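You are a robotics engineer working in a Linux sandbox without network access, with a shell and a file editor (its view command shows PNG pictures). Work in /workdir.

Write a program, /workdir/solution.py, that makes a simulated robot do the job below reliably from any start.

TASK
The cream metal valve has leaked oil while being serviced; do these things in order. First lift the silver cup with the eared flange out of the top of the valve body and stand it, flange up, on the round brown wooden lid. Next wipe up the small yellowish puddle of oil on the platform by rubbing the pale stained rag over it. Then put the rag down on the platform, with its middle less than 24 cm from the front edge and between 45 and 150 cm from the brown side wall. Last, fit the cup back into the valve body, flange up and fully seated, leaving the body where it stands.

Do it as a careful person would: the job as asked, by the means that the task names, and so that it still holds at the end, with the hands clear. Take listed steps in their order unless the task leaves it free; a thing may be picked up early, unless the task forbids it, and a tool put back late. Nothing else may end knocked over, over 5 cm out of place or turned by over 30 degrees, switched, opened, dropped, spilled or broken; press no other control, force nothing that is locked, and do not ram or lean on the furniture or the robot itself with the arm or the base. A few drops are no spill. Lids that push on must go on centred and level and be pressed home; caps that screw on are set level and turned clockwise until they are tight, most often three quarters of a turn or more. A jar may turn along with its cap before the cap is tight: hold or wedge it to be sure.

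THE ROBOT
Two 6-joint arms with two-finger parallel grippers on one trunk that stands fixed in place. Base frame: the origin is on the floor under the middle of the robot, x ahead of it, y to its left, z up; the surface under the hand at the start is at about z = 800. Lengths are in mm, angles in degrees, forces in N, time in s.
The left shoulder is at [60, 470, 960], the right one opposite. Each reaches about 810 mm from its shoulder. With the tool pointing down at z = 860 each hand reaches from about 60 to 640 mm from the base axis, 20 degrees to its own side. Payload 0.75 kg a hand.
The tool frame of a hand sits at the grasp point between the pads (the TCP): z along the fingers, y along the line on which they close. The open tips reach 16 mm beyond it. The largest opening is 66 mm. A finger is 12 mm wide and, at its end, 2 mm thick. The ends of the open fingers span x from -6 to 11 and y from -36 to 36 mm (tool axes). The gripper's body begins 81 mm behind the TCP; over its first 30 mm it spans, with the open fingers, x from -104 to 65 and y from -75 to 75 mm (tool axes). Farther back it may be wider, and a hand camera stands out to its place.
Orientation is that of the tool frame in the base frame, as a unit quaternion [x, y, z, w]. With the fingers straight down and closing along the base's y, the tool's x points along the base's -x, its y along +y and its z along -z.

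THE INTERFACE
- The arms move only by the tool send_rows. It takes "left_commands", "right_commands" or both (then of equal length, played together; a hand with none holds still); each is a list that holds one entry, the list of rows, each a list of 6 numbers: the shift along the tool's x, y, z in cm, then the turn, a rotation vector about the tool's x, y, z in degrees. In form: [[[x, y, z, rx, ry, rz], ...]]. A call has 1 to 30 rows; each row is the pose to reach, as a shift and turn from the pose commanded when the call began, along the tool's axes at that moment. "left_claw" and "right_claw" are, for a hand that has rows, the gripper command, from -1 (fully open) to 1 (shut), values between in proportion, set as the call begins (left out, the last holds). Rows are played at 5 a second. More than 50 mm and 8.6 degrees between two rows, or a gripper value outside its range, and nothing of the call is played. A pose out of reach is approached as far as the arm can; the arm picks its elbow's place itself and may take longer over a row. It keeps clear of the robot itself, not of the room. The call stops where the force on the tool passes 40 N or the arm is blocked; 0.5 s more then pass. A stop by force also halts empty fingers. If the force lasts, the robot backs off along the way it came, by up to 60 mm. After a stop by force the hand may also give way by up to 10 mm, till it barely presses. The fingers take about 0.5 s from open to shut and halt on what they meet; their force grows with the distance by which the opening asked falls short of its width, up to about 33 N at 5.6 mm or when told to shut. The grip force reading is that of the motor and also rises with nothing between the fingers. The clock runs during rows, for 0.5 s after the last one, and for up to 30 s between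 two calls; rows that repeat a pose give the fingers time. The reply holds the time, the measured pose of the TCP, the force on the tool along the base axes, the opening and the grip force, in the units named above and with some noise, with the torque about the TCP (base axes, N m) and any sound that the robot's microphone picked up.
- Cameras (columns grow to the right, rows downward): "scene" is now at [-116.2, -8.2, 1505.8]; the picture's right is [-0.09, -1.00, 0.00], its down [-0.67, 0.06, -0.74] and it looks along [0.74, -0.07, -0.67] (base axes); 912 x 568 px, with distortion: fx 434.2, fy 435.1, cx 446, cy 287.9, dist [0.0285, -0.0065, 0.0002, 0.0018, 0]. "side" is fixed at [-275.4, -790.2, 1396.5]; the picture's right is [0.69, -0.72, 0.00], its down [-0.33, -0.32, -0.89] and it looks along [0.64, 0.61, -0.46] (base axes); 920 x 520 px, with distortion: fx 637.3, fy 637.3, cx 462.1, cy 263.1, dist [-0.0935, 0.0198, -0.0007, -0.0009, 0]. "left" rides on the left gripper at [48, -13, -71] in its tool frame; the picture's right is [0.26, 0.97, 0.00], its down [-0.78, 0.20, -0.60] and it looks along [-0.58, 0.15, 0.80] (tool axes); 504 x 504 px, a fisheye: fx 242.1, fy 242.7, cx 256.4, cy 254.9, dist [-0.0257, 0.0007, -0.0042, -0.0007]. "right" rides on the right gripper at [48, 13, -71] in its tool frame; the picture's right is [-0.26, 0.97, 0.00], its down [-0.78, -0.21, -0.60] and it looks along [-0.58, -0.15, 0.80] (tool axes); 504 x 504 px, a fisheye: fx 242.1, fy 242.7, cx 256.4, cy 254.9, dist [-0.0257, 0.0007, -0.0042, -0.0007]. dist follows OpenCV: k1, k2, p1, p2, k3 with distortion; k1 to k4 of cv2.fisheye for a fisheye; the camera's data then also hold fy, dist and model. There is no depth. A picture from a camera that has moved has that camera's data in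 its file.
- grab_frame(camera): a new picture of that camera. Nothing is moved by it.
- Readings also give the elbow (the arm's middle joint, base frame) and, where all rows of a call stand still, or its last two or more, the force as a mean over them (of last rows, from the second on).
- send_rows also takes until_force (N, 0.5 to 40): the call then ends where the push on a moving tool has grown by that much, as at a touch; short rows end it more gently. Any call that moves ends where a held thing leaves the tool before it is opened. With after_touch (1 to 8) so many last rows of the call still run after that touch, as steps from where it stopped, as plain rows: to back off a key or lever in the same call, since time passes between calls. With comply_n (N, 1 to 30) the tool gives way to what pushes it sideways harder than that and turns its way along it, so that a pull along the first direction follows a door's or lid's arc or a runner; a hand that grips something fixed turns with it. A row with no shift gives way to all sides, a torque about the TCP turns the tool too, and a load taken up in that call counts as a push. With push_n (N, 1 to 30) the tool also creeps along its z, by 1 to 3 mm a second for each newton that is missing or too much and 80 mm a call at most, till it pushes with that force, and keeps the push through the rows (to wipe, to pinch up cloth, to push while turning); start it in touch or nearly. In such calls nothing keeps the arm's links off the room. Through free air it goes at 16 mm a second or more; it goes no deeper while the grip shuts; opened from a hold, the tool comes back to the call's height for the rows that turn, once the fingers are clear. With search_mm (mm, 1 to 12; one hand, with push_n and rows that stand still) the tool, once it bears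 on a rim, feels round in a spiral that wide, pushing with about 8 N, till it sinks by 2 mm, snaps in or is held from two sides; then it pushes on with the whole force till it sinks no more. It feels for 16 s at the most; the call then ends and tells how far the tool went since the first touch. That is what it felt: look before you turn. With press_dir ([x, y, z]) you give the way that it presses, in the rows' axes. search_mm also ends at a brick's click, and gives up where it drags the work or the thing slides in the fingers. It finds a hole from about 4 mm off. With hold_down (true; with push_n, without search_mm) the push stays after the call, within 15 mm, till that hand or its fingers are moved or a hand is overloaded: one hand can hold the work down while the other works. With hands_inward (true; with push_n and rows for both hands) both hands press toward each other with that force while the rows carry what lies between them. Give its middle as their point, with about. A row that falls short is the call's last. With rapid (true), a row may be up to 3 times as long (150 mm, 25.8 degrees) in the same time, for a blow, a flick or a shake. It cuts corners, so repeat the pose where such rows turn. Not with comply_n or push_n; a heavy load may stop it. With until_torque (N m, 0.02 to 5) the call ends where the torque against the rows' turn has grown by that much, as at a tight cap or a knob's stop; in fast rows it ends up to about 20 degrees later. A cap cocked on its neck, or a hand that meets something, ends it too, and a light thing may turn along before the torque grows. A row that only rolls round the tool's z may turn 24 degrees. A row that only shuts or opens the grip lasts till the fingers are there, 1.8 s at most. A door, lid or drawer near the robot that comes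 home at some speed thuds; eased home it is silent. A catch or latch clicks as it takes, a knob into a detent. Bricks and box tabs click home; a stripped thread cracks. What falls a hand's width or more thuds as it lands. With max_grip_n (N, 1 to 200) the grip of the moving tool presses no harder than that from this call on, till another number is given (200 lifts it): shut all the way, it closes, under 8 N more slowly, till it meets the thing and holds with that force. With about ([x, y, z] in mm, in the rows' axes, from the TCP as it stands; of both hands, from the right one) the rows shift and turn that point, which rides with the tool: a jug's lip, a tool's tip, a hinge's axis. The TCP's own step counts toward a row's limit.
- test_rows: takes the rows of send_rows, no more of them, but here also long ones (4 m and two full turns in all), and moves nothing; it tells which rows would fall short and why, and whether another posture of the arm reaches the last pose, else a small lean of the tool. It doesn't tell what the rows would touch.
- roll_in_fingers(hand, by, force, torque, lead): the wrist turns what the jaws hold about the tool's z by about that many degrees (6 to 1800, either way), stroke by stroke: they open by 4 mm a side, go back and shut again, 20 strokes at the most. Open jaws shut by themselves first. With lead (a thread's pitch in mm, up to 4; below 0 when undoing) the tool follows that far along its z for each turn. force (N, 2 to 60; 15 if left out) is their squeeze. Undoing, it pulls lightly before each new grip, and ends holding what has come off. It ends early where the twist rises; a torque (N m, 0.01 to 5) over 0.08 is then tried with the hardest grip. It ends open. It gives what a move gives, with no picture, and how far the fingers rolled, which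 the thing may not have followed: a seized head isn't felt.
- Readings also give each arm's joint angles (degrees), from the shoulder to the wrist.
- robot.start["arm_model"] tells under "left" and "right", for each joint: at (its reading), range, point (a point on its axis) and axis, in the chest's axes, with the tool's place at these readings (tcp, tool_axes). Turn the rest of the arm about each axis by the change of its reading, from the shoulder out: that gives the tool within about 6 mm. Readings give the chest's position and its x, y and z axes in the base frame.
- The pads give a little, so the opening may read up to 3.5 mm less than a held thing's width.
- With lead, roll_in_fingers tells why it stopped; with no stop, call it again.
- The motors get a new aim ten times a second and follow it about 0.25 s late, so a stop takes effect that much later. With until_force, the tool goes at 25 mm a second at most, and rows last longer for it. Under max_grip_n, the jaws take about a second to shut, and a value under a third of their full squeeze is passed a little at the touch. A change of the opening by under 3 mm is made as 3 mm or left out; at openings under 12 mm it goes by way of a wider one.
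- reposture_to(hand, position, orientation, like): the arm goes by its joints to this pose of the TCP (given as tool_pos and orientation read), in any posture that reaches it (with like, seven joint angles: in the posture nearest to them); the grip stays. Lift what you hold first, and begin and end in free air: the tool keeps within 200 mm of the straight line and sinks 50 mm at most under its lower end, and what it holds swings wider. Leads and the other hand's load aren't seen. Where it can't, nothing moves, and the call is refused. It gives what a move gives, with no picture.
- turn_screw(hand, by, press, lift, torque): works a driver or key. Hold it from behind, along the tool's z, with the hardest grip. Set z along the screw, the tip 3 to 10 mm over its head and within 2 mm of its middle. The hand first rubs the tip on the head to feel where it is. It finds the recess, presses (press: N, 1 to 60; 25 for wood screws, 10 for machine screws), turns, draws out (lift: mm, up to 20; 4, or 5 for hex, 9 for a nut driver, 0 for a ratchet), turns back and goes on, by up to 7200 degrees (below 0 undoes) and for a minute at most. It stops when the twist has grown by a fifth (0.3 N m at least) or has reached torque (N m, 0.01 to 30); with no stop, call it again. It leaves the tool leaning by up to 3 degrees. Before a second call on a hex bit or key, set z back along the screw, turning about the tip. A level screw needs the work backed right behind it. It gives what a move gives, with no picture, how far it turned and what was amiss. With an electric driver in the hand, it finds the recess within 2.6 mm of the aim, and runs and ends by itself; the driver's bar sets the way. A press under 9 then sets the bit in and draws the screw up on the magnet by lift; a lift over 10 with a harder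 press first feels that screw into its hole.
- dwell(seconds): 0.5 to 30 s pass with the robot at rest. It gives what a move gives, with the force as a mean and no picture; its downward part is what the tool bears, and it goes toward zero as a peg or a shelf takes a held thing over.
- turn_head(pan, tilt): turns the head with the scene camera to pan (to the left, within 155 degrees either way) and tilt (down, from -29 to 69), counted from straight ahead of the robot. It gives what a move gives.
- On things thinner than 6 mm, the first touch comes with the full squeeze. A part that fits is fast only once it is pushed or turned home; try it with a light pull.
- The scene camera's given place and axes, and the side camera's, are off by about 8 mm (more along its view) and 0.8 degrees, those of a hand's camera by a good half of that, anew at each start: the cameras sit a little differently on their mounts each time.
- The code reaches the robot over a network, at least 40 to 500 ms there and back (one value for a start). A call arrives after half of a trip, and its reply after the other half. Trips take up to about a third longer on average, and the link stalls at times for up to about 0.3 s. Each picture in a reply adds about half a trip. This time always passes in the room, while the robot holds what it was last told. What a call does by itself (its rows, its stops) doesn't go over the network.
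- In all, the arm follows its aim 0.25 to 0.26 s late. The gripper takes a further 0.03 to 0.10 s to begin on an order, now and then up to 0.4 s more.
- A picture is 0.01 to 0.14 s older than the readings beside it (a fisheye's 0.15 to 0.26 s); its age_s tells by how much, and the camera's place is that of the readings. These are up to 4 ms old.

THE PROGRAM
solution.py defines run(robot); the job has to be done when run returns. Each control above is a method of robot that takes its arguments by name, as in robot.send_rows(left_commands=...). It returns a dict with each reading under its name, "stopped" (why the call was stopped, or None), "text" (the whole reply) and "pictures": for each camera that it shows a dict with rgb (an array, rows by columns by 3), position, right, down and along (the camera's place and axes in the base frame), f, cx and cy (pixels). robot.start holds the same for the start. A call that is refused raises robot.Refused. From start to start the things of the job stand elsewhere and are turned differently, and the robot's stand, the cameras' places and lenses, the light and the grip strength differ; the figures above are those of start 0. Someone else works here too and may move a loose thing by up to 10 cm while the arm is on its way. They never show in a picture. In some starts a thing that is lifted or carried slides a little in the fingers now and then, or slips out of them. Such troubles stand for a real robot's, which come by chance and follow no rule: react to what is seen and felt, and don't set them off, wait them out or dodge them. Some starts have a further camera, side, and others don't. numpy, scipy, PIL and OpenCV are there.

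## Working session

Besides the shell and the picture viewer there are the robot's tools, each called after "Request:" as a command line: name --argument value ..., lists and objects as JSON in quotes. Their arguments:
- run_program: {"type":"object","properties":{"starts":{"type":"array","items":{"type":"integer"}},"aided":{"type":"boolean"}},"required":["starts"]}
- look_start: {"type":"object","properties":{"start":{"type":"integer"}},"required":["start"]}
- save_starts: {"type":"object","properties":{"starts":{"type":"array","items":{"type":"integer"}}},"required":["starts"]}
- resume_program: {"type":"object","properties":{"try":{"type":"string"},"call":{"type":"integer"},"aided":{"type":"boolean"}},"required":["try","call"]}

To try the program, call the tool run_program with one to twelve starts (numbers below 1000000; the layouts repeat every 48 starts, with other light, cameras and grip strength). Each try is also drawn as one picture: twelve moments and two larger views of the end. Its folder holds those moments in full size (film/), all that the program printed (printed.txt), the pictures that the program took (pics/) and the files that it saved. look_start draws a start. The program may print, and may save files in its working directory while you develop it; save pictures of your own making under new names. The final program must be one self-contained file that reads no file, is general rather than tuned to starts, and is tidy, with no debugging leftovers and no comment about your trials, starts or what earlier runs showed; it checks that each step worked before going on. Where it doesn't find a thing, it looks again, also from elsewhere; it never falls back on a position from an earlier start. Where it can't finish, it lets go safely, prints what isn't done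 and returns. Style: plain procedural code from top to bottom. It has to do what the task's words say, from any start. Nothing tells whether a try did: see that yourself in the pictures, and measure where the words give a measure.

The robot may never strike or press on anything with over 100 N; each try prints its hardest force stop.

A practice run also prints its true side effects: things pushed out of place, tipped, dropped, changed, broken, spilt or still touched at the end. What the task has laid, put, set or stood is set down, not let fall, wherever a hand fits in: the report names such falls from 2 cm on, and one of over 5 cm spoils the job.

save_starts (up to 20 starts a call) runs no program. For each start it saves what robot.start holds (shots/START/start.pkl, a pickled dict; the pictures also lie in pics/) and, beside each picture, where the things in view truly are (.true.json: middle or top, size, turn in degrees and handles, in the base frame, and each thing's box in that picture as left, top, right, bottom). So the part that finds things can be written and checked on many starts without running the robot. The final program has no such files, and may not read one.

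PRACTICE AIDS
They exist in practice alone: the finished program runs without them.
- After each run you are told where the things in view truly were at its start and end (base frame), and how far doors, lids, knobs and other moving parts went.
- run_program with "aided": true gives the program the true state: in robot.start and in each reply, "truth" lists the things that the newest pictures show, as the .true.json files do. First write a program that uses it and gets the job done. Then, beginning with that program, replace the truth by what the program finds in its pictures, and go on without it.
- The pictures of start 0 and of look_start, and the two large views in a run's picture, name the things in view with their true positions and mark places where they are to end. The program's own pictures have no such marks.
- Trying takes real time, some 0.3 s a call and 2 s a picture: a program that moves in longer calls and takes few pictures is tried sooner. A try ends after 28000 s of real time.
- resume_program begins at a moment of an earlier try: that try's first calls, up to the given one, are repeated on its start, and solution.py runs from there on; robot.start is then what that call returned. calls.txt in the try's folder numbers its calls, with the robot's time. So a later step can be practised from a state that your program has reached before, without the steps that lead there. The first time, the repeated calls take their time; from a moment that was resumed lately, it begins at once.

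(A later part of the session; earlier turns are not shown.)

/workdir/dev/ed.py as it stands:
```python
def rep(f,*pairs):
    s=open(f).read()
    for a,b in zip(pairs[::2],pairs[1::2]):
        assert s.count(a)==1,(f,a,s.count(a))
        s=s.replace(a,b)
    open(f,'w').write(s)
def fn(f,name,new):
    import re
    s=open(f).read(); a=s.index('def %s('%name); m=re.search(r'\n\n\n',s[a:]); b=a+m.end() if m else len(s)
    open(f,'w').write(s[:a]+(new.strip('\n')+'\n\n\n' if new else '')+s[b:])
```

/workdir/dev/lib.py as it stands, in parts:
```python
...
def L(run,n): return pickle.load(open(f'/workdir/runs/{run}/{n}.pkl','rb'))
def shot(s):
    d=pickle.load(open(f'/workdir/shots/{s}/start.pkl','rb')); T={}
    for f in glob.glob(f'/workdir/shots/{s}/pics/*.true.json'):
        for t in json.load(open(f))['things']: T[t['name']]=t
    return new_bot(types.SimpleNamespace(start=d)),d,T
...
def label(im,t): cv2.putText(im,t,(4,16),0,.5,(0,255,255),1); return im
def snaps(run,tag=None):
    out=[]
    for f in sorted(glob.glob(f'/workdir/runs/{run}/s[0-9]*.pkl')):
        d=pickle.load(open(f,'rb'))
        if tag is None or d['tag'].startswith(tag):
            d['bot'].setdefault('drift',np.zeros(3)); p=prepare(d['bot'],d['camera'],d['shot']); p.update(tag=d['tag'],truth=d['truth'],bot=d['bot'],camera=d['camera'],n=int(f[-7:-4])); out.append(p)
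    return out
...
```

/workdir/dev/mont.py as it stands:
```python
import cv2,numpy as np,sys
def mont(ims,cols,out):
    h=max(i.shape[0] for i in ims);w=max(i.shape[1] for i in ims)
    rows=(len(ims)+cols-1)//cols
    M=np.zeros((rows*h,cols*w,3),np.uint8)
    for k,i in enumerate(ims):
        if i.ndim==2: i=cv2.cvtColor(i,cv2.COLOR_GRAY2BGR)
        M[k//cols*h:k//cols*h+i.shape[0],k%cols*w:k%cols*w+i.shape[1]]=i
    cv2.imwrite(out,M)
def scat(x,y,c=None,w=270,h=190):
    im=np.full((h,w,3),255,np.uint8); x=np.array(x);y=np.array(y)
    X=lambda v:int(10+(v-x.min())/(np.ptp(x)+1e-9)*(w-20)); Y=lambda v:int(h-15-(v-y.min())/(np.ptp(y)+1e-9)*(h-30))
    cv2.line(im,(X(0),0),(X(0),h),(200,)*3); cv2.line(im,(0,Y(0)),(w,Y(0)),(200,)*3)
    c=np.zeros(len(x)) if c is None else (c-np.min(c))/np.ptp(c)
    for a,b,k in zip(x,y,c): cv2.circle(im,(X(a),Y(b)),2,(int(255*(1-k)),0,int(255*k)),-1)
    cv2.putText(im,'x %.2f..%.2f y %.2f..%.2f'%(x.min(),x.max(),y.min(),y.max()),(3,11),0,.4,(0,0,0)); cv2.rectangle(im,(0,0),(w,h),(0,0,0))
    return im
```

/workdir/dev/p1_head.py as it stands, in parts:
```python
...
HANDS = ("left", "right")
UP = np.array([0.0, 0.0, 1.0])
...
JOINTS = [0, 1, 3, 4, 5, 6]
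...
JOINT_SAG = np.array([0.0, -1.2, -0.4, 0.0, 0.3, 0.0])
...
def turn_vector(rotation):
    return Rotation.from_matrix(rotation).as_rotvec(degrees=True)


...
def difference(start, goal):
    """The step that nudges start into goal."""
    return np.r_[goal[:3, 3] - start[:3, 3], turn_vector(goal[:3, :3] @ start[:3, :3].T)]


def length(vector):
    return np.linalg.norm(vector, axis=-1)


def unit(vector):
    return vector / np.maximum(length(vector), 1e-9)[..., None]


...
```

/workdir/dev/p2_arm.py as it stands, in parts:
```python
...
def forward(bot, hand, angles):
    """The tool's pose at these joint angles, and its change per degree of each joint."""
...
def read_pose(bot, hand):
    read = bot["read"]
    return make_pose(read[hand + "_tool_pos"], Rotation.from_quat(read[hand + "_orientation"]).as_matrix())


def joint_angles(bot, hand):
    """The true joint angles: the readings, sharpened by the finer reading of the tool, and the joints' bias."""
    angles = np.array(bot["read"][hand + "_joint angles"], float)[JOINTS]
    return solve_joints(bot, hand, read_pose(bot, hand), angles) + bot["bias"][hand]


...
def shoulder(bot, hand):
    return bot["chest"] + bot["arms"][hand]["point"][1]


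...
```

```bash
cd /workdir/dev; python3 -c "
from lib import *
b,d,T=shot(0); print(T['flanged cup'],T['valve body seat'])
for s in range(36):
    b,d,T=shot(s); c=T['flanged cup']['centre']; l=T['wooden lid']['centre']
    print(s,c[:2],'%.0f'%T['flanged cup']['yaw'],'L %.0f R %.0f'%(length(np.subtract(c[:2],shoulder(b,'left')[:2])),length(np.subtract(c[:2],shoulder(b,'right')[:2]))),l[:2],'L %.0f R %.0f'%(length(np.subtract(l[:2],shoulder(b,'left')[:2])),length(np.subtract(l[:2],shoulder(b,'right')[:2]))))
"; ls *.py
```

```text
{'name': 'flanged cup', 'centre': [284.0, 60.0, 905.0], 'size': [128.0, 104.0, 56.0], 'yaw': -114.0, 'tilt': 7, 'foot_top_z': [869.0, 940.0], 'box': [157, 85, 288, 200]} {'name': 'valve body seat', 'top': [291.0, 58.0, 877.0], 'size': [46.0, 46.0], 'yaw': -102.0}
0 [284.0, 60.0] -114 L 467 R 575 [361.0, 291.0] L 350 R 818
1 [397.0, 42.0] 40 L 545 R 613 [434.0, 235.0] L 442 R 798
2 [316.0, 144.0] -104 L 414 R 665 [373.0, 322.0] L 346 R 852
3 [389.0, -17.0] 1 L 588 R 560 [459.0, 219.0] L 471 R 796
4 [376.0, 45.0] 133 L 530 R 604 [306.0, 256.0] L 326 R 766
5 [439.0, 132.0] 26 L 508 R 712 [279.0, 137.0] L 399 R 645
6 [399.0, -34.0] 161 L 607 R 552 [282.0, 118.0] L 416 R 628
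7 [366.0, 108.0] -167 L 474 R 654 [334.0, 279.0] L 334 R 798
8 [422.0, -137.0] -96 L 707 R 492 [402.0, 240.0] L 412 R 788
9 [407.0, -29.0] 142 L 608 R 561 [407.0, 229.0] L 423 R 780
10 [380.0, 23.0] 15 L 550 R 588 [362.0, 359.0] L 322 R 882
11 [323.0, -22.0] 122 L 558 R 520 [350.0, 205.0] L 393 R 735
12 [450.0, -1.0] 153 L 612 R 610 [318.0, 394.0] L 269 R 902
13 [470.0, 1.0] 87 L 623 R 624 [436.0, 227.0] L 448 R 792
14 [466.0, 45.0] 76 L 588 R 656 [308.0, 215.0] L 356 R 728
15 [413.0, 108.0] -18 L 506 R 677 [291.0, 291.0] L 292 R 795
16 [317.0, 88.0] 128 L 460 R 614 [315.0, 324.0] L 294 R 834
17 [474.0, -31.0] 88 L 650 R 603 [328.0, 342.0] L 297 R 855
18 [433.0, 126.0] 143 L 508 R 703 [270.0, 275.0] L 287 R 774
19 [444.0, -61.0] 33 L 655 R 561 [295.0, 269.0] L 309 R 775
20 [380.0, 109.0] -144 L 482 R 661 [308.0, 327.0] L 286 R 835
21 [387.0, 15.0] 39 L 560 R 585 [362.0, 222.0] L 391 R 755
22 [397.0, 15.0] -96 L 566 R 591 [413.0, 205.0] L 441 R 762
23 [455.0, -18.0] 60 L 628 R 600 [279.0, 268.0] L 298 R 770
24 [379.0, 9.0] 72 L 561 R 576 [454.0, 185.0] L 486 R 764
25 [321.0, 36.0] 4 L 506 R 569 [399.0, 226.0] L 418 R 774
26 [384.0, 83.0] 6 L 505 R 641 [286.0, 288.0] L 290 R 791
27 [416.0, -63.0] 131 L 641 R 541 [406.0, 270.0] L 400 R 817
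28 [418.0, -35.0] 91 L 619 R 564 [348.0, 279.0] L 346 R 803
29 [431.0, 84.0] 151 L 535 R 667 [296.0, 272.0] L 308 R 779
30 [346.0, -90.0] -32 L 629 R 476 [279.0, 247.0] L 312 R 750
31 [316.0, 78.0] 0 L 468 R 605 [308.0, 274.0] L 316 R 784
32 [444.0, 41.0] -159 L 576 R 639 [354.0, 224.0] L 383 R 754
33 [420.0, 53.0] 111 L 551 R 635 [262.0, 206.0] L 332 R 705
34 [353.0, 17.0] 163 L 540 R 568 [367.0, 242.0] L 382 R 775
35 [411.0, -60.0] 77 L 636 R 540 [290.0, 291.0] L 292 R 795
ba.py
base.py
circ.py
dbg.py
dbg_old.py
e1.py
e2.py
e3.py
e4.py
e5.py
e6.py
e7.py
ed.py
fing.py
fing2.py
fr.py
fr2.py
geo.py
lib.py
mont.py
nowipe.py
p1_head.py
p2_arm.py
p3_cam.py
p4_things.py
p5_find.py
p6_look.py
p7_cup.py
p8_rag.py
p9_job.py
t1.py
t2.py
t3.py
```

```bash
cd /workdir/dev; grep -n " 65[0-3]\.[0-9] s" ../runs/015_start8/calls.txt; grep -n " 37[4-7]\.[0-9] s" ../runs/015_start19/calls.txt
cat > e8.py <<'E'
def run(robot):
    bot = {"robot": robot, "read": robot.start, "arms": ARMS, "chest": np.array([0, 0, 960.]), "drift": np.zeros(3),
            "bias": {hand: np.zeros(6) for hand in HANDS}, "slack": {hand: np.zeros(6) for hand in HANDS}, "mount": {hand: np.eye(4) for hand in HANDS}}
    bot['read'] = robot.dwell(seconds=0.5)
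    h = 'left'
    q0 = joint_angles(bot, h); cmd = q0 + JOINT_SAG
    data = []
    def go(steps, rest=1):
        nonlocal cmd
        back = np.linalg.inv(forward(bot, h, cmd)[0]); rows = []
        for s in steps:
            cmd = cmd + s
            row = back @ forward(bot, h, cmd)[0]
            rows.append([float(v) for v in np.r_[row[:3, 3] / 10, turn_vector(row[:3, :3])]])
        r = bot['read'] = robot.send_rows(left_commands=[rows + rows[-1:] * rest])
        data.append((r['time'], cmd - q0, joint_angles(bot, h) - q0, r['left_contact_force'], r['stopped'], len(steps)))
        if r['stopped']: cmd = joint_angles(bot, h)
    d = np.array([0.06, -0.2, 0.15, 0.1, 0.1, 0.1])
    for sgn, n in ((1, 14), (-1, 20), (1, 20)):
        for k in range(n): go([sgn * d])
    for sgn, n in ((-1, 5), (1, 5)):
        for k in range(n): go([sgn * d] * 4)
    d = np.array([0.06, -0.2, -0.15, 0.1, 0.1, 0.1])
    for sgn, n in ((-1, 10), (1, 10)):
        for k in range(n): go([sgn * d] * 2)
    pickle.dump(data, open('data.pkl', 'wb'))
E
python3 - <<'E'
import pickle
d=pickle.load(open('/workdir/runs/015_start8/s000.pkl','rb'))
open('/workdir/dev/e8.py','a').write('ARMS=%r\n'%d['bot']['arms']); print(d['bot']['chest'])
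E
./mk e8.py
```

```text
300:300 650.5 s send_rows
301:301 652.0 s dwell
302:302 652.3 s grab_frame
188:188 375.1 s send_rows
189:189 376.4 s dwell
190:190 376.6 s grab_frame
[  0.    0.  960.2]
```

Request:
resume_program --try "015_start8" --call 302 --aided true

```text
start 8: the program ran to its end; ended at 772 s after 85 calls; force stops 0; side effects: valve cup is still touched; picture: runs/016_start8/film.png
truly, at the start (base frame, mm): flanged cup middle [422.0, -137.0, 905.0], turned -96.0 degrees; wooden lid middle [402.0, 240.0, 819.0], turned 42.0 degrees; wiping rag middle [579.0, -328.0, 806.0], its own corners [[458.0, -244.0, 801.0], [508.0, -422.0, 801.0], [663.0, -464.0, 801.0], [610.0, -190.0, 801.0]], 78% lying open; platform front strip top [340.0, -200.0, 800.0], turned -90.0 degrees; valve body seat top [430.0, -137.0, 877.0], turned -84.0 degrees; valve body middle [422.0, -137.0, 841.0], turned -84.0 degrees; pale cotton waste middle [616.0, 374.0, 825.0]; flake of brake lining middle [548.0, 295.0, 801.0], turned -82.0 degrees; stone mortar middle [719.0, 640.0, 859.0], turned -90.0 degrees
truly, at the end (base frame, mm): flanged cup middle [401.0, -130.0, 975.0], turned -97.0 degrees; wooden lid middle [402.0, 240.0, 819.0], turned 42.0 degrees; wiping rag middle [579.0, -328.0, 806.0], its own corners [[458.0, -244.0, 801.0], [508.0, -422.0, 801.0], [663.0, -464.0, 801.0], [610.0, -190.0, 801.0]], 78% lying open; platform front strip top [340.0, -200.0, 800.0], turned -90.0 degrees; valve body seat top [429.0, -136.0, 877.0], turned -85.0 degrees; valve body middle [422.0, -136.0, 841.0], turned -85.0 degrees; wire brush middle [515.0, -650.0, 820.0], turned -86.0 degrees; degreaser spray trigger middle [527.0, -816.0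, 1025.0], turned to -0.0 degrees (shut 0.0, open 20.0); oily cotton waste middle [639.0, 173.0, 819.0]
truly, parts that move: degreaser spray trigger turns from 0 (shut) to 20 (open) degrees: -0 at the start, -0 to -0 on the way, -0 at the end
```

```bash
cd /workdir/dev; python3 - <<'E'
from lib import *
D=L('016_start8','data'); prev=np.zeros(6)
for t,c,q,F,s,n in D:
    print(n,'lag',(c-q)[[0,1,2,4]],'dq',(q-prev)[[0,1,2,4]],'%.0f'%length(F),s or ''); prev=q
E
```

```text
1 lag [ 0.02 -1.42 -0.11  0.14] dq [ 0.04  0.02 -0.14  0.26] 37 
1 lag [ 0.07 -1.49 -0.11  0.32] dq [ 0.01 -0.13  0.15 -0.07] 31 
1 lag [ 0.09 -1.71  0.17  0.24] dq [ 0.04  0.02 -0.12  0.17] 22 
1 lag [ 0.08 -1.74  0.15 -0.3 ] dq [ 0.07 -0.17  0.17  0.64] 16 
1 lag [ 0.08 -1.91  0.5  -0.32] dq [ 0.06 -0.03 -0.2   0.13] 29 
1 lag [ 0.02 -1.65  0.16 -0.12] dq [ 0.11 -0.46  0.49 -0.11] 38 
1 lag [ 0.02 -1.58  0.05  0.05] dq [ 0.07 -0.27  0.26 -0.06] 35 
1 lag [ 0.02 -1.57  0.02  0.27] dq [ 0.06 -0.21  0.18 -0.12] 32 
1 lag [ 0.02 -1.64  0.06  0.18] dq [ 0.06 -0.12  0.11  0.19] 20 
1 lag [ 0.13 -1.58  0.2   0.01] dq [-0.05 -0.26  0.    0.27] 36 
1 lag [ 0.14 -1.45 -0.07  0.27] dq [ 0.06 -0.33  0.43 -0.16] 35 
1 lag [ 0.08 -1.43 -0.28  0.33] dq [ 0.12 -0.21  0.36  0.04] 23 
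1 lag [ 0.14 -1.72  0.24  0.22] dq [-0.    0.09 -0.37  0.21] 27 
1 lag [ 0.11 -1.73  0.12  0.21] dq [ 0.1  -0.19  0.26  0.12] 20 
1 lag [ 0.05 -1.61  0.15  0.01] dq [-0.01  0.08 -0.18  0.09] 10 
1 lag [-0.   -1.29 -0.06  0.01] dq [-0.01 -0.12  0.06 -0.1 ] 9 
1 lag [-0.07 -1.04  0.11 -0.07] dq [ 0.01 -0.05 -0.32 -0.02] 11 
1 lag [-0.12 -0.84  0.15 -0.33] dq [-0.01 -0.   -0.19  0.16] 9 
1 lag [-0.13 -0.59  0.52 -0.39] dq [-0.05 -0.06 -0.53 -0.03] 11 
1 lag [-0.21 -0.34  0.06 -0.23] dq [ 0.02 -0.05  0.32 -0.27] 8 
1 lag [-0.21 -0.14 -0.13 -0.1 ] dq [-0.06 -0.    0.03 -0.23] 13 
1 lag [-0.22  0.04 -0.13 -0.26] dq [-0.04  0.02 -0.15  0.06] 22 
1 lag [-0.12  0.42 -0.43 -0.01] dq [-0.17 -0.17  0.15 -0.35] 23 
1 lag [-0.16  0.4   0.17 -0.49] dq [-0.02  0.21 -0.74  0.38] 24 
1 lag [-0.09  0.58  0.29 -0.19] dq [-0.13  0.03 -0.28 -0.4 ] 2 
1 lag [-0.14  0.83 -0.04 -0.06] dq [-0.01 -0.05  0.18 -0.23] 3 
1 lag [-0.04  0.89  0.06 -0.22] dq [-0.16  0.14 -0.25  0.06] 7 
1 lag [-0.14  0.84 -0.1  -0.23] dq [ 0.03  0.25  0.01 -0.09] 32 
1 lag [-0.18  0.83  0.07 -0.42] dq [-0.01  0.2  -0.32  0.09] 32 
1 lag [-0.13  0.98 -0.29 -0.26] dq [-0.12  0.05  0.21 -0.26] 32 
1 lag [-0.17  1.09 -0.29  0.08] dq [-0.02  0.09 -0.16 -0.45] 4 
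1 lag [-0.12  1.31 -0.6   0.44] dq [-0.11 -0.02  0.16 -0.45] 10 
1 lag [-0.14  1.43 -0.67  0.33] dq [-0.04  0.08 -0.08  0.01] 5 
1 lag [-0.04  1.56 -0.92  0.43] dq [-0.16  0.07  0.1  -0.2 ] 6 
1 lag [ 0.03  1.18 -0.57  0.41] dq [-0.02  0.18 -0.2   0.12] 20 
1 lag [ 0.08  1.   -0.51  0.57] dq [ 0.01 -0.02  0.09 -0.06] 8 
1 lag [ 0.19  0.73 -0.26  0.6 ] dq [-0.05  0.07 -0.1   0.07] 2 
1 lag [ 0.12  0.53  0.24 -0.34] dq [ 0.13 -0.   -0.35  1.04] 31 
1 lag [ 0.11  0.44  0.16 -0.  ] dq [ 0.07 -0.11  0.23 -0.24] 4 
1 lag [ 0.11  0.08  0.25 -0.24] dq [0.06 0.16 0.06 0.33] 18 
1 lag [ 0.16 -0.06 -0.06  0.1 ] dq [ 0.01 -0.07  0.46 -0.24] 21 
1 lag [ 0.05 -0.24  0.09  0.17] dq [ 0.17 -0.02  0.    0.03] 3 
1 lag [ 0.09 -0.51  0.17  0.24] dq [0.02 0.07 0.07 0.03] 24 
1 lag [ 0.09 -0.69  0.59 -0.27] dq [ 0.06 -0.02 -0.27  0.61] 5 
1 lag [ 0.08 -0.83  0.7  -0.18] dq [ 0.07 -0.06  0.04  0.01] 8 
1 lag [ 0.13 -0.96  0.41  0.01] dq [ 0.01 -0.07  0.44 -0.1 ] 28 
1 lag [ 0.01 -1.11  0.5   0.08] dq [ 0.18 -0.05  0.06  0.04] 25 
1 lag [ 0.05 -1.35  0.22  0.19] dq [ 0.01  0.04  0.43 -0.01] 27 
1 lag [-0.01 -1.35 -0.28  0.21] dq [ 0.13 -0.2   0.66  0.07] 37 
1 lag [ 0.04 -1.53 -0.07  0.27] dq [ 0.01 -0.02 -0.06  0.05] 34 
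1 lag [ 0.04 -1.62 -0.1   0.18] dq [ 0.06 -0.12  0.18  0.18] 14 
1 lag [ 0.03 -1.84  0.25 -0.01] dq [ 0.08  0.02 -0.2   0.29] 11 
1 lag [ 0.09 -1.69  0.29  0.13] dq [ 0.   -0.34  0.11 -0.04] 27 
1 lag [ 0.12 -1.85  0.49 -0.09] dq [ 0.03 -0.04 -0.05  0.31] 21 
4 lag [-0.13 -1.24  0.37 -0.46] dq [ 0.01  0.19 -0.48 -0.03] 14 
4 lag [-0.19 -0.15 -0.03 -0.43] dq [-0.19 -0.29 -0.2  -0.43] 19 
4 lag [-0.22  0.57  0.63 -0.67] dq [-0.21  0.08 -1.26 -0.16] 33 
4 lag [-0.3   0.64  0.47 -0.3 ] dq [-0.16  0.72 -0.44 -0.77] 9 
4 lag [-0.13  0.87 -0.04 -0.44] dq [-0.41  0.57 -0.09 -0.26] 24 
4 lag [ 0.1  -0.11  0.58 -0.26] dq [ 0.    0.18 -0.02  0.22] 19 
4 lag [ 0.11 -0.86  0.86 -0.28] dq [ 0.23 -0.05  0.32  0.42] 13 
4 lag [ 0.14 -1.59  0.26  0.22] dq [ 0.22 -0.07  1.19 -0.1 ] 21 
4 lag [ 0.06 -1.89  0.58  0.2 ] dq [ 0.32 -0.5   0.28  0.42] 27 
4 lag [ 0.11 -1.51 -0.11  0.63] dq [ 0.19 -1.18  1.29 -0.02] 30 
2 lag [-0.03 -1.14  0.35 -0.18] dq [ 0.02  0.03 -0.15  0.61] 7 
2 lag [-0.14 -0.57  0.32 -0.06] dq [-0.01 -0.17  0.32 -0.32] 22 
2 lag [-0.17 -0.2   0.57 -0.07] dq [-0.09  0.03  0.06 -0.19] 12 
2 lag [-0.18  0.16  0.88 -0.65] dq [-0.11  0.04 -0.01  0.37] 24 
2 lag [-0.22  0.57  1.05 -0.63] dq [-0.08 -0.01  0.13 -0.22] 2 
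2 lag [-0.07  0.4   1.13 -0.67] dq [-0.27  0.57  0.21 -0.16] 22 
2 lag [-0.08  0.94  0.66 -0.4 ] dq [-0.12 -0.14  0.77 -0.47] 3 
2 lag [-0.06  0.71  0.52 -0.38] dq [-0.13  0.64  0.44 -0.21] 11 
2 lag [-0.14  1.06  0.31 -0.15] dq [-0.04  0.05  0.51 -0.44] 5 
2 lag [-0.1   1.23 -0.2   0.15] dq [-0.16  0.23  0.81 -0.5 ] 4 
2 lag [ 0.02  0.7   0.41 -0.47] dq [-0.    0.13 -0.92  0.82] 31 
2 lag [ 0.05  0.29  0.13 -0.36] dq [ 0.1   0.02 -0.02  0.09] 20 
2 lag [ 0.06 -0.09  0.1  -0.05] dq [ 0.11 -0.02 -0.27 -0.1 ] 22 
2 lag [ 0.04 -0.61  0.13 -0.13] dq [ 0.14  0.12 -0.33  0.28] 17 
2 lag [-0.   -0.94  0.23 -0.42] dq [ 0.16 -0.07 -0.4   0.49] 16 
2 lag [-0.14 -1.34  0.42 -0.41] dq [ 0.25 -0.   -0.5   0.19] 8 
2 lag [-0.09 -1.71  0.23 -0.4 ] dq [ 0.08 -0.03 -0.11  0.19] 13 
2 lag [ 0.02 -1.6  -0.05 -0.04] dq [ 0.01 -0.51 -0.02 -0.16] 29 
2 lag [-0.09 -1.52 -0.52  0.4 ] dq [ 0.22 -0.48  0.17 -0.24] 17 
2 lag [-0.07 -1.74 -0.11 -0.19] dq [ 0.1  -0.19 -0.71  0.8 ] 11 
```

```bash
cd /workdir/dev; python3 - <<'E'
from lib import *
for run in ['015_start8','015_start19']:
    R=[];Q=[]
    for f in sorted(glob.glob(f'/workdir/runs/{run}/s[0-9]*.pkl')):
        d=pickle.load(open(f,'rb')); b=d['bot']; r=b['read']
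        q=np.array(r['left_joint angles'])[JOINTS]; P,J=forward(b,'left',q)
        e=difference(P,read_pose(b,'left'))
        W=np.diag(1/np.array([.1,.1,.1,.1,.1,.1])); A=np.vstack([W@J,np.eye(6)/.03]); x=np.linalg.lstsq(A,np.r_[W@e,np.zeros(6)],rcond=None)[0]
        R.append(np.r_[e,e-J@x,x]); Q.append(np.r_[r['right_joint angles'],r['right_tool_pos'],np.array(r['right_orientation'])*114.6])
    R=np.array(R); print(R.mean(0),'\n',R.std(0)); print(np.array(Q)[20:30]); print(np.array(Q)[20:45].std(0))
print(r['text'])
E
```

```text
[ 0.11  0.01 -0.17 -0.01  0.    0.02  0.03 -0.02 -0.03 -0.02 -0.01  0.01 -0.01  0.02  0.   -0.   -0.01  0.  ] 
 [0.27 0.22 0.32 0.06 0.06 0.06 0.05 0.06 0.04 0.04 0.05 0.05 0.03 0.02 0.02 0.01 0.02 0.  ]
[[  -2.1   -21.2     0.    103.6     0.9    98.8     1.    300.3  -475.8  1100.9     2.98  114.6     0.92   -1.15]
 [  -2.1   -21.2     0.    103.6     0.9    98.8     1.    300.3  -475.8  1100.9     2.98  114.6     0.92   -1.15]
 [  -2.1   -21.1     0.    103.6     0.9    98.8     1.    300.4  -475.8  1100.8     2.98  114.6     0.92   -1.15]
 [  -2.1   -21.1     0.    103.6     0.9    98.8     1.    300.4  -475.8  1100.8     2.98  114.6     0.92   -1.15]
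 [  -2.1   -21.1     0.    103.6     0.9    98.8     1.    300.4  -475.8  1100.8     2.98  114.6     0.92   -1.15]
 [  -2.1   -21.1     0.    103.6     0.9    98.8     1.    300.4  -475.8  1100.8     2.98  114.6     0.92   -1.15]
 [  -2.1   -21.1     0.    103.6     0.9    98.8     1.    300.4  -475.8  1100.7     2.98  114.6     0.92   -1.15]
 [  -2.1   -21.1     0.    103.6     0.9    98.8     1.    300.4  -475.8  1100.7     2.98  114.6     0.92   -1.15]
 [  -2.1   -21.1     0.    103.6     0.9    98.8     1.    300.4  -475.8  1100.7     2.98  114.6     0.92   -1.15]
 [  -2.1   -21.1     0.    103.6     0.9    98.8     1.    300.4  -475.8  1100.7     2.98  114.6     0.92   -1.15]]
[0.   0.03 0.   0.   0.   0.   0.   0.03 0.   0.06 0.06 0.   0.   0.  ]
[-0.02 -0.17  0.14  0.01  0.   -0.01  0.01 -0.05  0.02  0.03  0.02  0.    0.02 -0.   -0.01  0.01 -0.01 -0.  ] 
 [0.23 0.17 0.29 0.05 0.06 0.06 0.05 0.04 0.04 0.05 0.05 0.05 0.02 0.02 0.02 0.01 0.02 0.  ]
[[  -2.    -23.6     0.    105.      1.3    96.2     5.8   299.7  -474.   1104.1     7.68  114.26    1.38    2.41]
 [  -2.    -23.6     0.    105.1     1.3    96.1     5.8   299.6  -474.1  1103.7     7.68  114.26    1.38    2.41]
 [  -2.    -23.6     0.    105.1     1.3    96.1     5.8   299.6  -474.1  1103.8     7.68  114.26    1.38    2.52]
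 [  -2.    -23.6     0.    105.1     1.3    96.1     5.8   299.6  -474.1  1103.8     7.68  114.26    1.38    2.52]
 [  -2.    -23.6     0.    105.1     1.3    96.1     5.8   299.6  -474.1  1103.9     7.68  114.26    1.38    2.52]
 [  -2.    -23.7     0.    105.1     1.3    96.1     5.8   299.6  -474.1  1103.9     7.68  114.26    1.38    2.52]
 [  -2.    -23.7     0.    105.1     1.3    96.1     5.8   299.6  -474.1  1103.9     7.68  114.26    1.38    2.52]
 [  -2.    -23.7     0.    105.1     1.3    96.1     5.8   299.6  -474.1  1103.9     7.68  114.26    1.38    2.52]
 [  -2.    -23.7     0.    105.1     1.3    96.1     5.8   299.6  -474.1  1103.9     7.68  114.26    1.38    2.52]
 [  -2.    -23.7     0.    105.1     1.3    96.1     5.8   299.6  -474.1  1103.9     7.68  114.26    1.38    2.52]]
[0.   0.04 0.   0.02 0.   0.02 0.   0.02 0.04 0.09 0.   0.   0.06 0.03]
time: 602.6
left_tool_pos: [412.5, -69.0, 1010.7]
left_orientation: [0.921, 0.287, 0.091, 0.248]
left_contact_force: [-16.6, 26.8, -8.8]
left_mean force: [-17.07, 27.41, -9.76]
left_torque: [-0.29, -0.15, -0.01]
left_opening: 65.9
left_finger_force: 0.0
left_joint angles: [57.6, 42.1, 0.0, 40.2, -2.8, 67.2, -87.4]
left_elbow: [190.9, 262.9, 1143.0]
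right_tool_pos: [299.5, -474.1, 1104.0]
right_orientation: [0.067, 0.997, 0.013, 0.022]
right_contact_force: [-0.6, -0.5, -0.4]
right_mean force: [0.2, 0.24, 0.12]
right_torque: [-0.01, -0.01, 0.0]
right_opening: 65.4
right_finger_force: 0.1
right_joint angles: [-2.0, -23.7, 0.0, 105.1, 1.3, 96.1, 5.8]
right_elbow: [-5.9, -468.1, 1259.2]
chest position: [0.0, 0.2, 959.9]
chest axes: [[1.0, 0.0, 0.0], [0.0, 1.0, 0.0], [0.0, 0.0, 1.0]]
head pan, tilt: [-20.1, 60.0]
stops so far: 5, the hardest at 44 N
```

```bash
cd /workdir/dev; python3 - <<'E'
from ed import *
fn('p2_arm.py','joint_angles','''
def joint_angles(bot, hand):
    """The true joint angles: the readings, sharpened by the finer reading of the tool's place, and the joints' bias."""
    angles = np.array(bot["read"][hand + "_joint angles"], float)[JOINTS]
    pose, jacobian = forward(bot, hand, angles)
    miss = difference(pose, read_pose(bot, hand))
    return angles + np.linalg.solve(jacobian.T @ jacobian + 8.0 * np.eye(6), jacobian.T @ miss) + bot["bias"][hand]
''')
E
./mk e8.py
```

```text
(no output)
```

Request:
resume_program --try "015_start8" --call 302 --aided true

```text
start 8: the program ran to its end; ended at 772 s after 85 calls; force stops 0; side effects: valve cup is still touched; picture: runs/017_start8/film.png
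truly, at the start (base frame, mm): flanged cup middle [422.0, -137.0, 905.0], turned -96.0 degrees; wooden lid middle [402.0, 240.0, 819.0], turned 42.0 degrees; wiping rag middle [579.0, -328.0, 806.0], its own corners [[458.0, -244.0, 801.0], [508.0, -422.0, 801.0], [663.0, -464.0, 801.0], [610.0, -190.0, 801.0]], 78% lying open; platform front strip top [340.0, -200.0, 800.0], turned -90.0 degrees; valve body seat top [430.0, -137.0, 877.0], turned -84.0 degrees; valve body middle [422.0, -137.0, 841.0], turned -84.0 degrees; pale cotton waste middle [616.0, 374.0, 825.0]; flake of brake lining middle [548.0, 295.0, 801.0], turned -82.0 degrees; stone mortar middle [719.0, 640.0, 859.0], turned -90.0 degrees
truly, at the end (base frame, mm): flanged cup middle [400.0, -130.0, 975.0], turned -97.0 degrees; wooden lid middle [402.0, 240.0, 819.0], turned 42.0 degrees; wiping rag middle [579.0, -328.0, 806.0], its own corners [[458.0, -244.0, 801.0], [508.0, -422.0, 801.0], [663.0, -464.0, 801.0], [610.0, -190.0, 801.0]], 78% lying open; platform front strip top [340.0, -200.0, 800.0], turned -90.0 degrees; valve body seat top [429.0, -136.0, 877.0], turned -85.0 degrees; valve body middle [422.0, -136.0, 841.0], turned -85.0 degrees; wire brush middle [515.0, -650.0, 820.0], turned -86.0 degrees; degreaser spray trigger middle [527.0, -816.0, 1025.0], turned to -0.0 degrees (shut 0.0, open 20.0); oily cotton waste middle [639.0, 173.0, 819.0]
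truly, parts that move: degreaser spray trigger turns from 0 (shut) to 20 (open) degrees: -0 at the start, -0 to -0 on the way, -0 at the end
```

```bash
cd /workdir/dev; cat > t4.py <<'E'
from lib import *
import sys
D=L(sys.argv[1],'data'); C=np.array([d[1] for d in D]); Q=np.array([d[2] for d in D])
ims=[]
for j in range(6):
    im=np.full((230,640,3),255,np.uint8); lag=C[:,j]-Q[:,j]; s=100/max(np.abs(C[:,j]).max(),np.abs(Q[:,j]).max())
    for v,col,k in ((C[:,j],(255,0,0),s),(Q[:,j],(0,0,255),s),(lag,(0,150,0),100/np.abs(lag).max())):
        pts=np.array([(10+7*i,115-k*x) for i,x in enumerate(v)],np.int32); cv2.polylines(im,[pts],False,col)
    cv2.line(im,(0,115),(640,115),(200,)*3); cv2.putText(im,'j%d lag %.2f..%.2f'%(j,lag.min(),lag.max()),(3,11),0,.4,(0,0,0)); ims.append(im)
mont(ims,2,'/tmp/a.png')
E
python3 t4.py 017_start8
```

```text
(no output)
```

View /tmp/a.png

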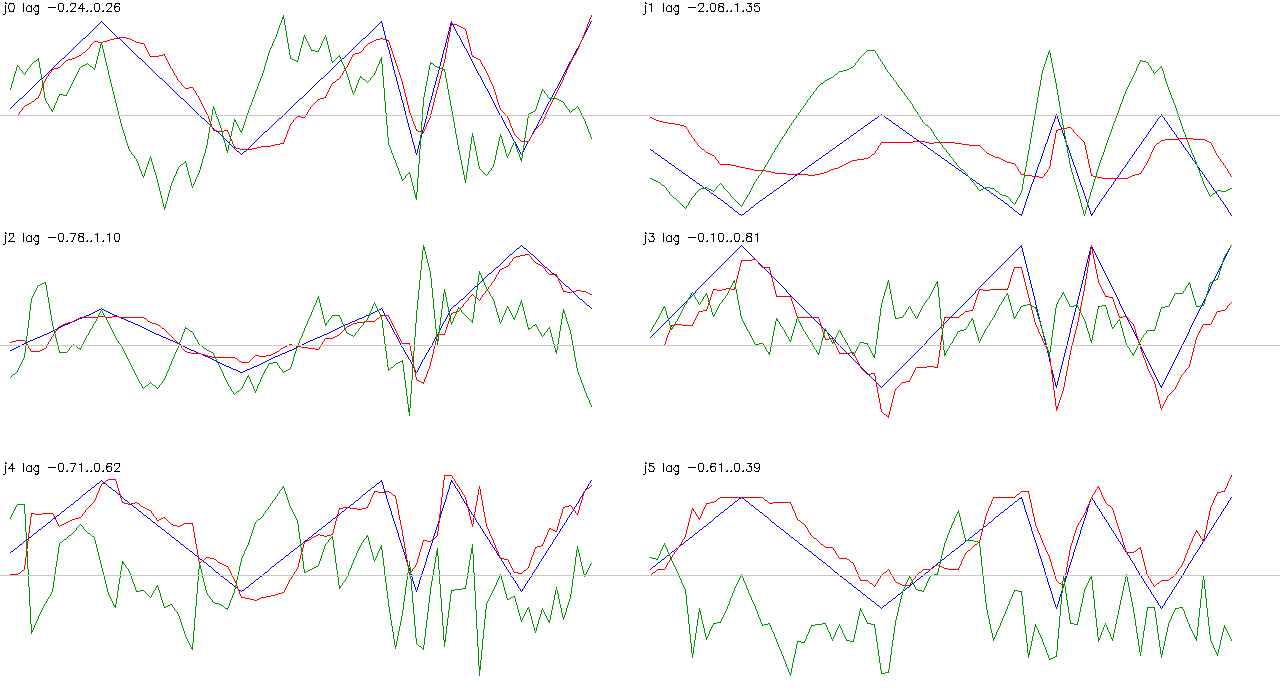

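```bash
cd /workdir/dev; python3 - <<'E'
from lib import *
D=L('017_start8','data'); b=L('015_start8','s065')['bot']; b['bias']['left']*=0; q0=joint_angles(b,'left')
P,J=forward(b,'left',q0); out=unit((P[:3,3]-shoulder(b,'left'))*[1,1,0]); B=np.array([out,np.cross(UP,out),UP]); print(B@J[:3],'\n',B@J[3:])
for t,c,q,F,s,n in D[:56]:
    e=difference(forward(b,'left',q0+c)[0],forward(b,'left',q0+q)[0])
    print(n,'q',q,'err',B@e[:3],B@e[3:],np.round(B@F))
E
```

```text
[[  0.     0.53  -2.3   -0.27  -2.78  -0.  ]
 [-11.74  -0.07   0.29  -2.58   1.25  -0.  ]
 [  0.   -11.65  -7.14  -1.47  -1.69  -0.  ]] 
 [[ 0.    0.13  0.13 -0.99  0.09 -0.6 ]
 [ 0.    0.99  0.99  0.13  0.86 -0.35]
 [-1.    0.   -0.   -0.04  0.49  0.72]]
1 q [-0.01 -0.08  0.11 -0.01  0.   -0.01] err [  1.24   0.55 -17.04] [ 0.35  1.34 -0.2 ] [38. -6.  3.]
1 q [-0.01 -0.21  0.19 -0.    0.    0.1 ] err [  1.74   1.38 -17.08] [ 0.43  1.25 -0.17] [29. -4. -1.]
1 q [ 0.08 -0.31  0.19 -0.01  0.11  0.11] err [  2.2   1.3 -17. ] [ 0.59  1.22 -0.26] [19. -2. -4.]
1 q [ 0.11 -0.33 -0.31  0.27  1.11  0.31] err [  1.23   2.05 -16.22] [0.36 1.52 0.27] [ -3.   1. -10.]
1 q [ 0.15 -0.4  -0.3   0.29  1.1   0.5 ] err [  2.01   2.26 -16.43] [0.39 1.37 0.3 ] [34. -4.  2.]
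1 q [ 0.32 -0.45 -0.18  0.27  1.1   0.69] err [  2.49   1.14 -17.52] [0.45 1.35 0.22] [36. -4.  2.]
1 q [ 0.41 -0.88  0.42  0.28  1.12  1.2 ] err [  1.62   1.12 -17.74] [0.33 1.35 0.45] [37. -4.  2.]
1 q [ 0.43 -1.26  0.89  0.47  0.88  1.  ] err [  1.73   1.07 -17.55] [0.4  1.31 0.11] [26. -4. -1.]
1 q [ 0.49 -1.5   1.03  0.49  0.94  1.29] err [  1.87   1.21 -16.87] [0.36 1.16 0.23] [32. -4.  0.]
1 q [ 0.51 -1.6   1.09  0.77  1.    1.3 ] err [  2.23   1.08 -17.49] [0.24 1.18 0.17] [22. -3. -4.]
1 q [ 0.54 -1.97  1.3   0.77  1.04  1.39] err [  2.21   1.69 -15.64] [0.33 1.   0.18] [34. -5.  1.]
1 q [ 0.59 -2.    1.3   0.8   1.2   1.4 ] err [  2.56   2.   -16.59] [0.46 1.1  0.16] [30. -4.  0.]
1 q [ 0.66 -2.03  1.31  0.78  1.33  1.39] err [  2.95   2.13 -17.41] [0.65 1.18 0.09] [26. -3. -1.]
1 q [ 0.65 -2.1   1.32  1.19  1.63  1.4 ] err [  2.76   2.28 -18.69] [0.41 1.42 0.17] [22. -3. -4.]
1 q [ 0.67 -2.14  1.31  1.19  1.73  1.4 ] err [  1.67   1.44 -17.41] [0.26 1.47 0.25] [ 2. -0. -8.]
1 q [ 0.69 -2.21  1.32  1.19  1.73  1.4 ] err [  0.74   0.51 -15.8 ] [0.09 1.44 0.29] [16. -4. -3.]
1 q [ 0.69 -2.23  1.28  1.09  1.3   1.4 ] err [  1.22  -0.62 -13.51] [-0.01  1.    0.14] [22. -4.  0.]
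1 q [ 0.69 -2.27  1.28  1.08  1.27  1.29] err [  0.44  -1.35 -12.07] [-0.1   0.99  0.11] [10. -3. -3.]
1 q [ 0.65 -2.33  1.29  0.68  1.31  1.3 ] err [-0.43 -0.58 -9.99] [0.12 0.93 0.25] [ 7. -1. -2.]
1 q [ 0.64 -2.34  1.28  0.68  1.21  1.3 ] err [-0.93 -1.32 -8.7 ] [-0.04  0.84  0.26] [-1.  1. -5.]
1 q [ 0.53 -2.37  1.07  0.67  1.16  1.31] err [-1.15 -0.89 -5.84] [-0.24  0.57  0.41] [-13.   1.  -8.]
1 q [ 0.53 -2.38  0.98  0.38  0.98  1.  ] err [-1.18 -1.14 -3.43] [0.05 0.39 0.17] [-10.   1.  -6.]
1 q [ 0.54 -2.39  0.72  0.39  1.03  0.91] err [-1.59 -2.12 -0.7 ] [-0.1   0.23  0.17] [-19.   2.  -7.]
1 q [ 0.42 -2.41  0.4   0.38  0.91  0.7 ] err [-1.36 -1.68  2.99] [-0.18 -0.14  0.14] [-21.   1.  -7.]
1 q [ 0.31 -2.39  0.07  0.38  0.88  0.6 ] err [-1.38 -1.35  6.1 ] [-0.31 -0.42  0.21] [-22.   1.  -6.]
1 q [ 0.24 -2.31 -0.29  0.07  0.93  0.5 ] err [-1.4  -0.5   9.02] [-0.14 -0.64  0.31] [-32.   4.  -8.]
1 q [ 0.25 -2.18 -0.38  0.09  0.92  0.5 ] err [-1.87 -1.46  9.16] [-0.31 -0.6   0.35] [-28.   4.  -7.]
1 q [ 0.15 -2.1  -0.4  -0.12  0.21  0.3 ] err [-0.55 -1.41 10.77] [-0.19 -1.09  0.03] [-26.   3.  -7.]
1 q [ 0.02 -1.94 -0.5  -0.12  0.32  0.29] err [-1.25 -0.65 10.38] [-0.33 -0.92  0.26] [-27.   3.  -7.]
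1 q [-0.14 -1.8  -0.61 -0.11  0.3   0.21] err [-1.62  0.39 10.53] [-0.44 -0.87  0.4 ] [-20.   2.  -4.]
1 q [-0.15 -1.79 -0.6  -0.32  0.21 -0.1 ] err [-2.11  0.14 11.67] [-0.21 -0.82  0.22] [-12.   0.  -1.]
1 q [-0.14 -1.73 -0.58 -0.41  0.15 -0.1 ] err [-2.68 -0.56 12.08] [-0.26 -0.8   0.23] [-15.   1.  -1.]
1 q [-0.29 -1.55 -0.61 -0.4  -0.08 -0.2 ] err [-2.59  0.03 11.5 ] [-0.38 -0.8   0.25] [-15.   1.  -3.]
1 q [-0.31 -1.11 -0.82 -0.92 -0.41 -0.  ] err [-1.52  0.38 10.25] [-0.13 -0.98  0.34] [5. 0. 4.]
1 q [-0.31 -1.09 -0.82 -1.02 -0.42  0.09] err [-0.71  1.34  9.13] [ 0.06 -1.01  0.35] [-14.   2.  -3.]
1 q [-0.3  -1.1  -0.48 -0.62 -0.47 -0.11] err [-0.61  0.97  5.39] [-0.01 -0.62  0.09] [-17.   2.  -7.]
1 q [-0.29 -1.09 -0.52 -0.53 -0.41 -0.19] err [0.08 1.43 4.37] [ 0.11 -0.58 -0.01] [-6.  1. -3.]
1 q [-0.28 -1.1  -0.5  -0.51 -0.38 -0.19] err [0.71 2.21 3.33] [ 0.26 -0.55 -0.05] [-6.  2. -4.]
1 q [-0.26 -1.08 -0.36 -0.32 -0.35 -0.01] err [1.08 2.34 0.81] [ 0.13 -0.42  0.01] [18. -1.  3.]
1 q [-0.26 -1.05 -0.1  -0.32 -0.32  0.1 ] err [ 1.25  3.13 -2.3 ] [ 0.26 -0.17  0.04] [21. -2.  3.]
1 q [-0.08 -1.12  0.01 -0.3  -0.08  0.1 ] err [ 1.06  2.18 -3.66] [ 0.42  0.07 -0.06] [ 3.  0. -3.]
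1 q [-0.02 -1.09 -0.08 -0.31  0.12  0.19] err [ 1.53  2.4  -4.66] [ 0.54  0.13 -0.02] [-1.  1. -5.]
1 q [-0.02 -1.1  -0.12  0.39  0.58  0.11] err [ 0.96  2.03 -6.99] [0.09 0.59 0.06] [-9.  1. -8.]
1 q [ 0.07 -1.12 -0.15  0.39  0.66  0.1 ] err [ 1.58  1.72 -7.63] [ 0.25  0.6  -0.06] [ 3.  1. -4.]
1 q [ 0.14 -1.12 -0.19  0.39  0.74  0.11] err [ 2.25  1.85 -8.34] [ 0.41  0.6  -0.14] [20. -2. -1.]
1 q [ 0.15 -1.2   0.29  0.47  0.69  0.39] err [  2.07   2.28 -11.85] [ 0.37  0.85 -0.04] [33. -4.  2.]
1 q [ 0.28 -1.21  0.32  0.49  0.73  0.49] err [  2.67   1.55 -12.96] [ 0.45  0.86 -0.13] [31. -4.  1.]
1 q [ 0.33 -1.23  0.48  0.78  1.19  0.6 ] err [  1.72   1.68 -15.98] [0.31 1.39 0.06] [21. -2. -2.]
1 q [ 0.43 -1.5   0.81  0.77  1.22  1.1 ] err [  1.5    1.44 -16.17] [0.2  1.29 0.27] [36. -5.  2.]
1 q [ 0.55 -1.68  1.01  0.78  1.21  1.4 ] err [  1.79   0.88 -16.37] [0.16 1.17 0.31] [37. -5.  2.]
1 q [ 0.56 -1.74  1.06  0.78  1.19  1.4 ] err [  2.5    1.49 -16.92] [0.32 1.13 0.23] [ 9. -1. -6.]
1 q [ 0.64 -1.89  1.11  0.78  1.22  1.4 ] err [  2.99   1.43 -16.49] [0.47 1.04 0.12] [25. -2. -1.]
1 q [ 0.68 -1.93  1.08  1.09  1.5   1.4 ] err [  2.98   1.29 -17.62] [0.34 1.24 0.14] [20. -3. -3.]
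1 q [ 0.69 -2.39  1.39  1.09  1.49  1.5 ] err [  2.81   1.99 -15.49] [0.41 1.03 0.14] [32. -4.  0.]
4 q [ 0.67 -2.43  1.38  0.67  1.5   1.5 ] err [ -0.41   0.26 -10.79] [0.18 1.01 0.41] [ 6. -1. -3.]
4 q [ 0.48 -2.48  0.72  0.29  1.42  0.9 ] err [-1.9   0.12 -1.12] [0.18 0.45 0.37] [-17.   3.  -6.]
```

```bash
cd /workdir/dev; python3 - <<'E'
from lib import *
S=snaps('015_start19')
print(S[48]['truth']['flanged cup'], S[22]['truth']['flanged cup'], S[22]['truth']['valve body'])
ims=[label(S[i]['rgb'][:,:,::-1].copy(),str(i)) for i in (19,20,26,31,52,57)]
mont(ims,3,'/tmp/a.png')
E
```

```text
{'name': 'flanged cup', 'centre': [407.0, 39.0, 842.0], 'size': [128.0, 104.0, 56.0], 'yaw': 51.0, 'tilt': 77, 'foot_top_z': [761.0, 924.0]} {'name': 'flanged cup', 'centre': [424.0, -40.0, 905.0], 'size': [128.0, 104.0, 56.0], 'yaw': 34.0, 'tilt': 7, 'foot_top_z': [870.0, 941.0]} {'name': 'valve body', 'centre': [436.0, -54.0, 844.0], 'size': [96.0, 102.0, 86.0], 'yaw': 45.0, 'tilt': 7, 'foot_top_z': [795.0, 893.0]}
```

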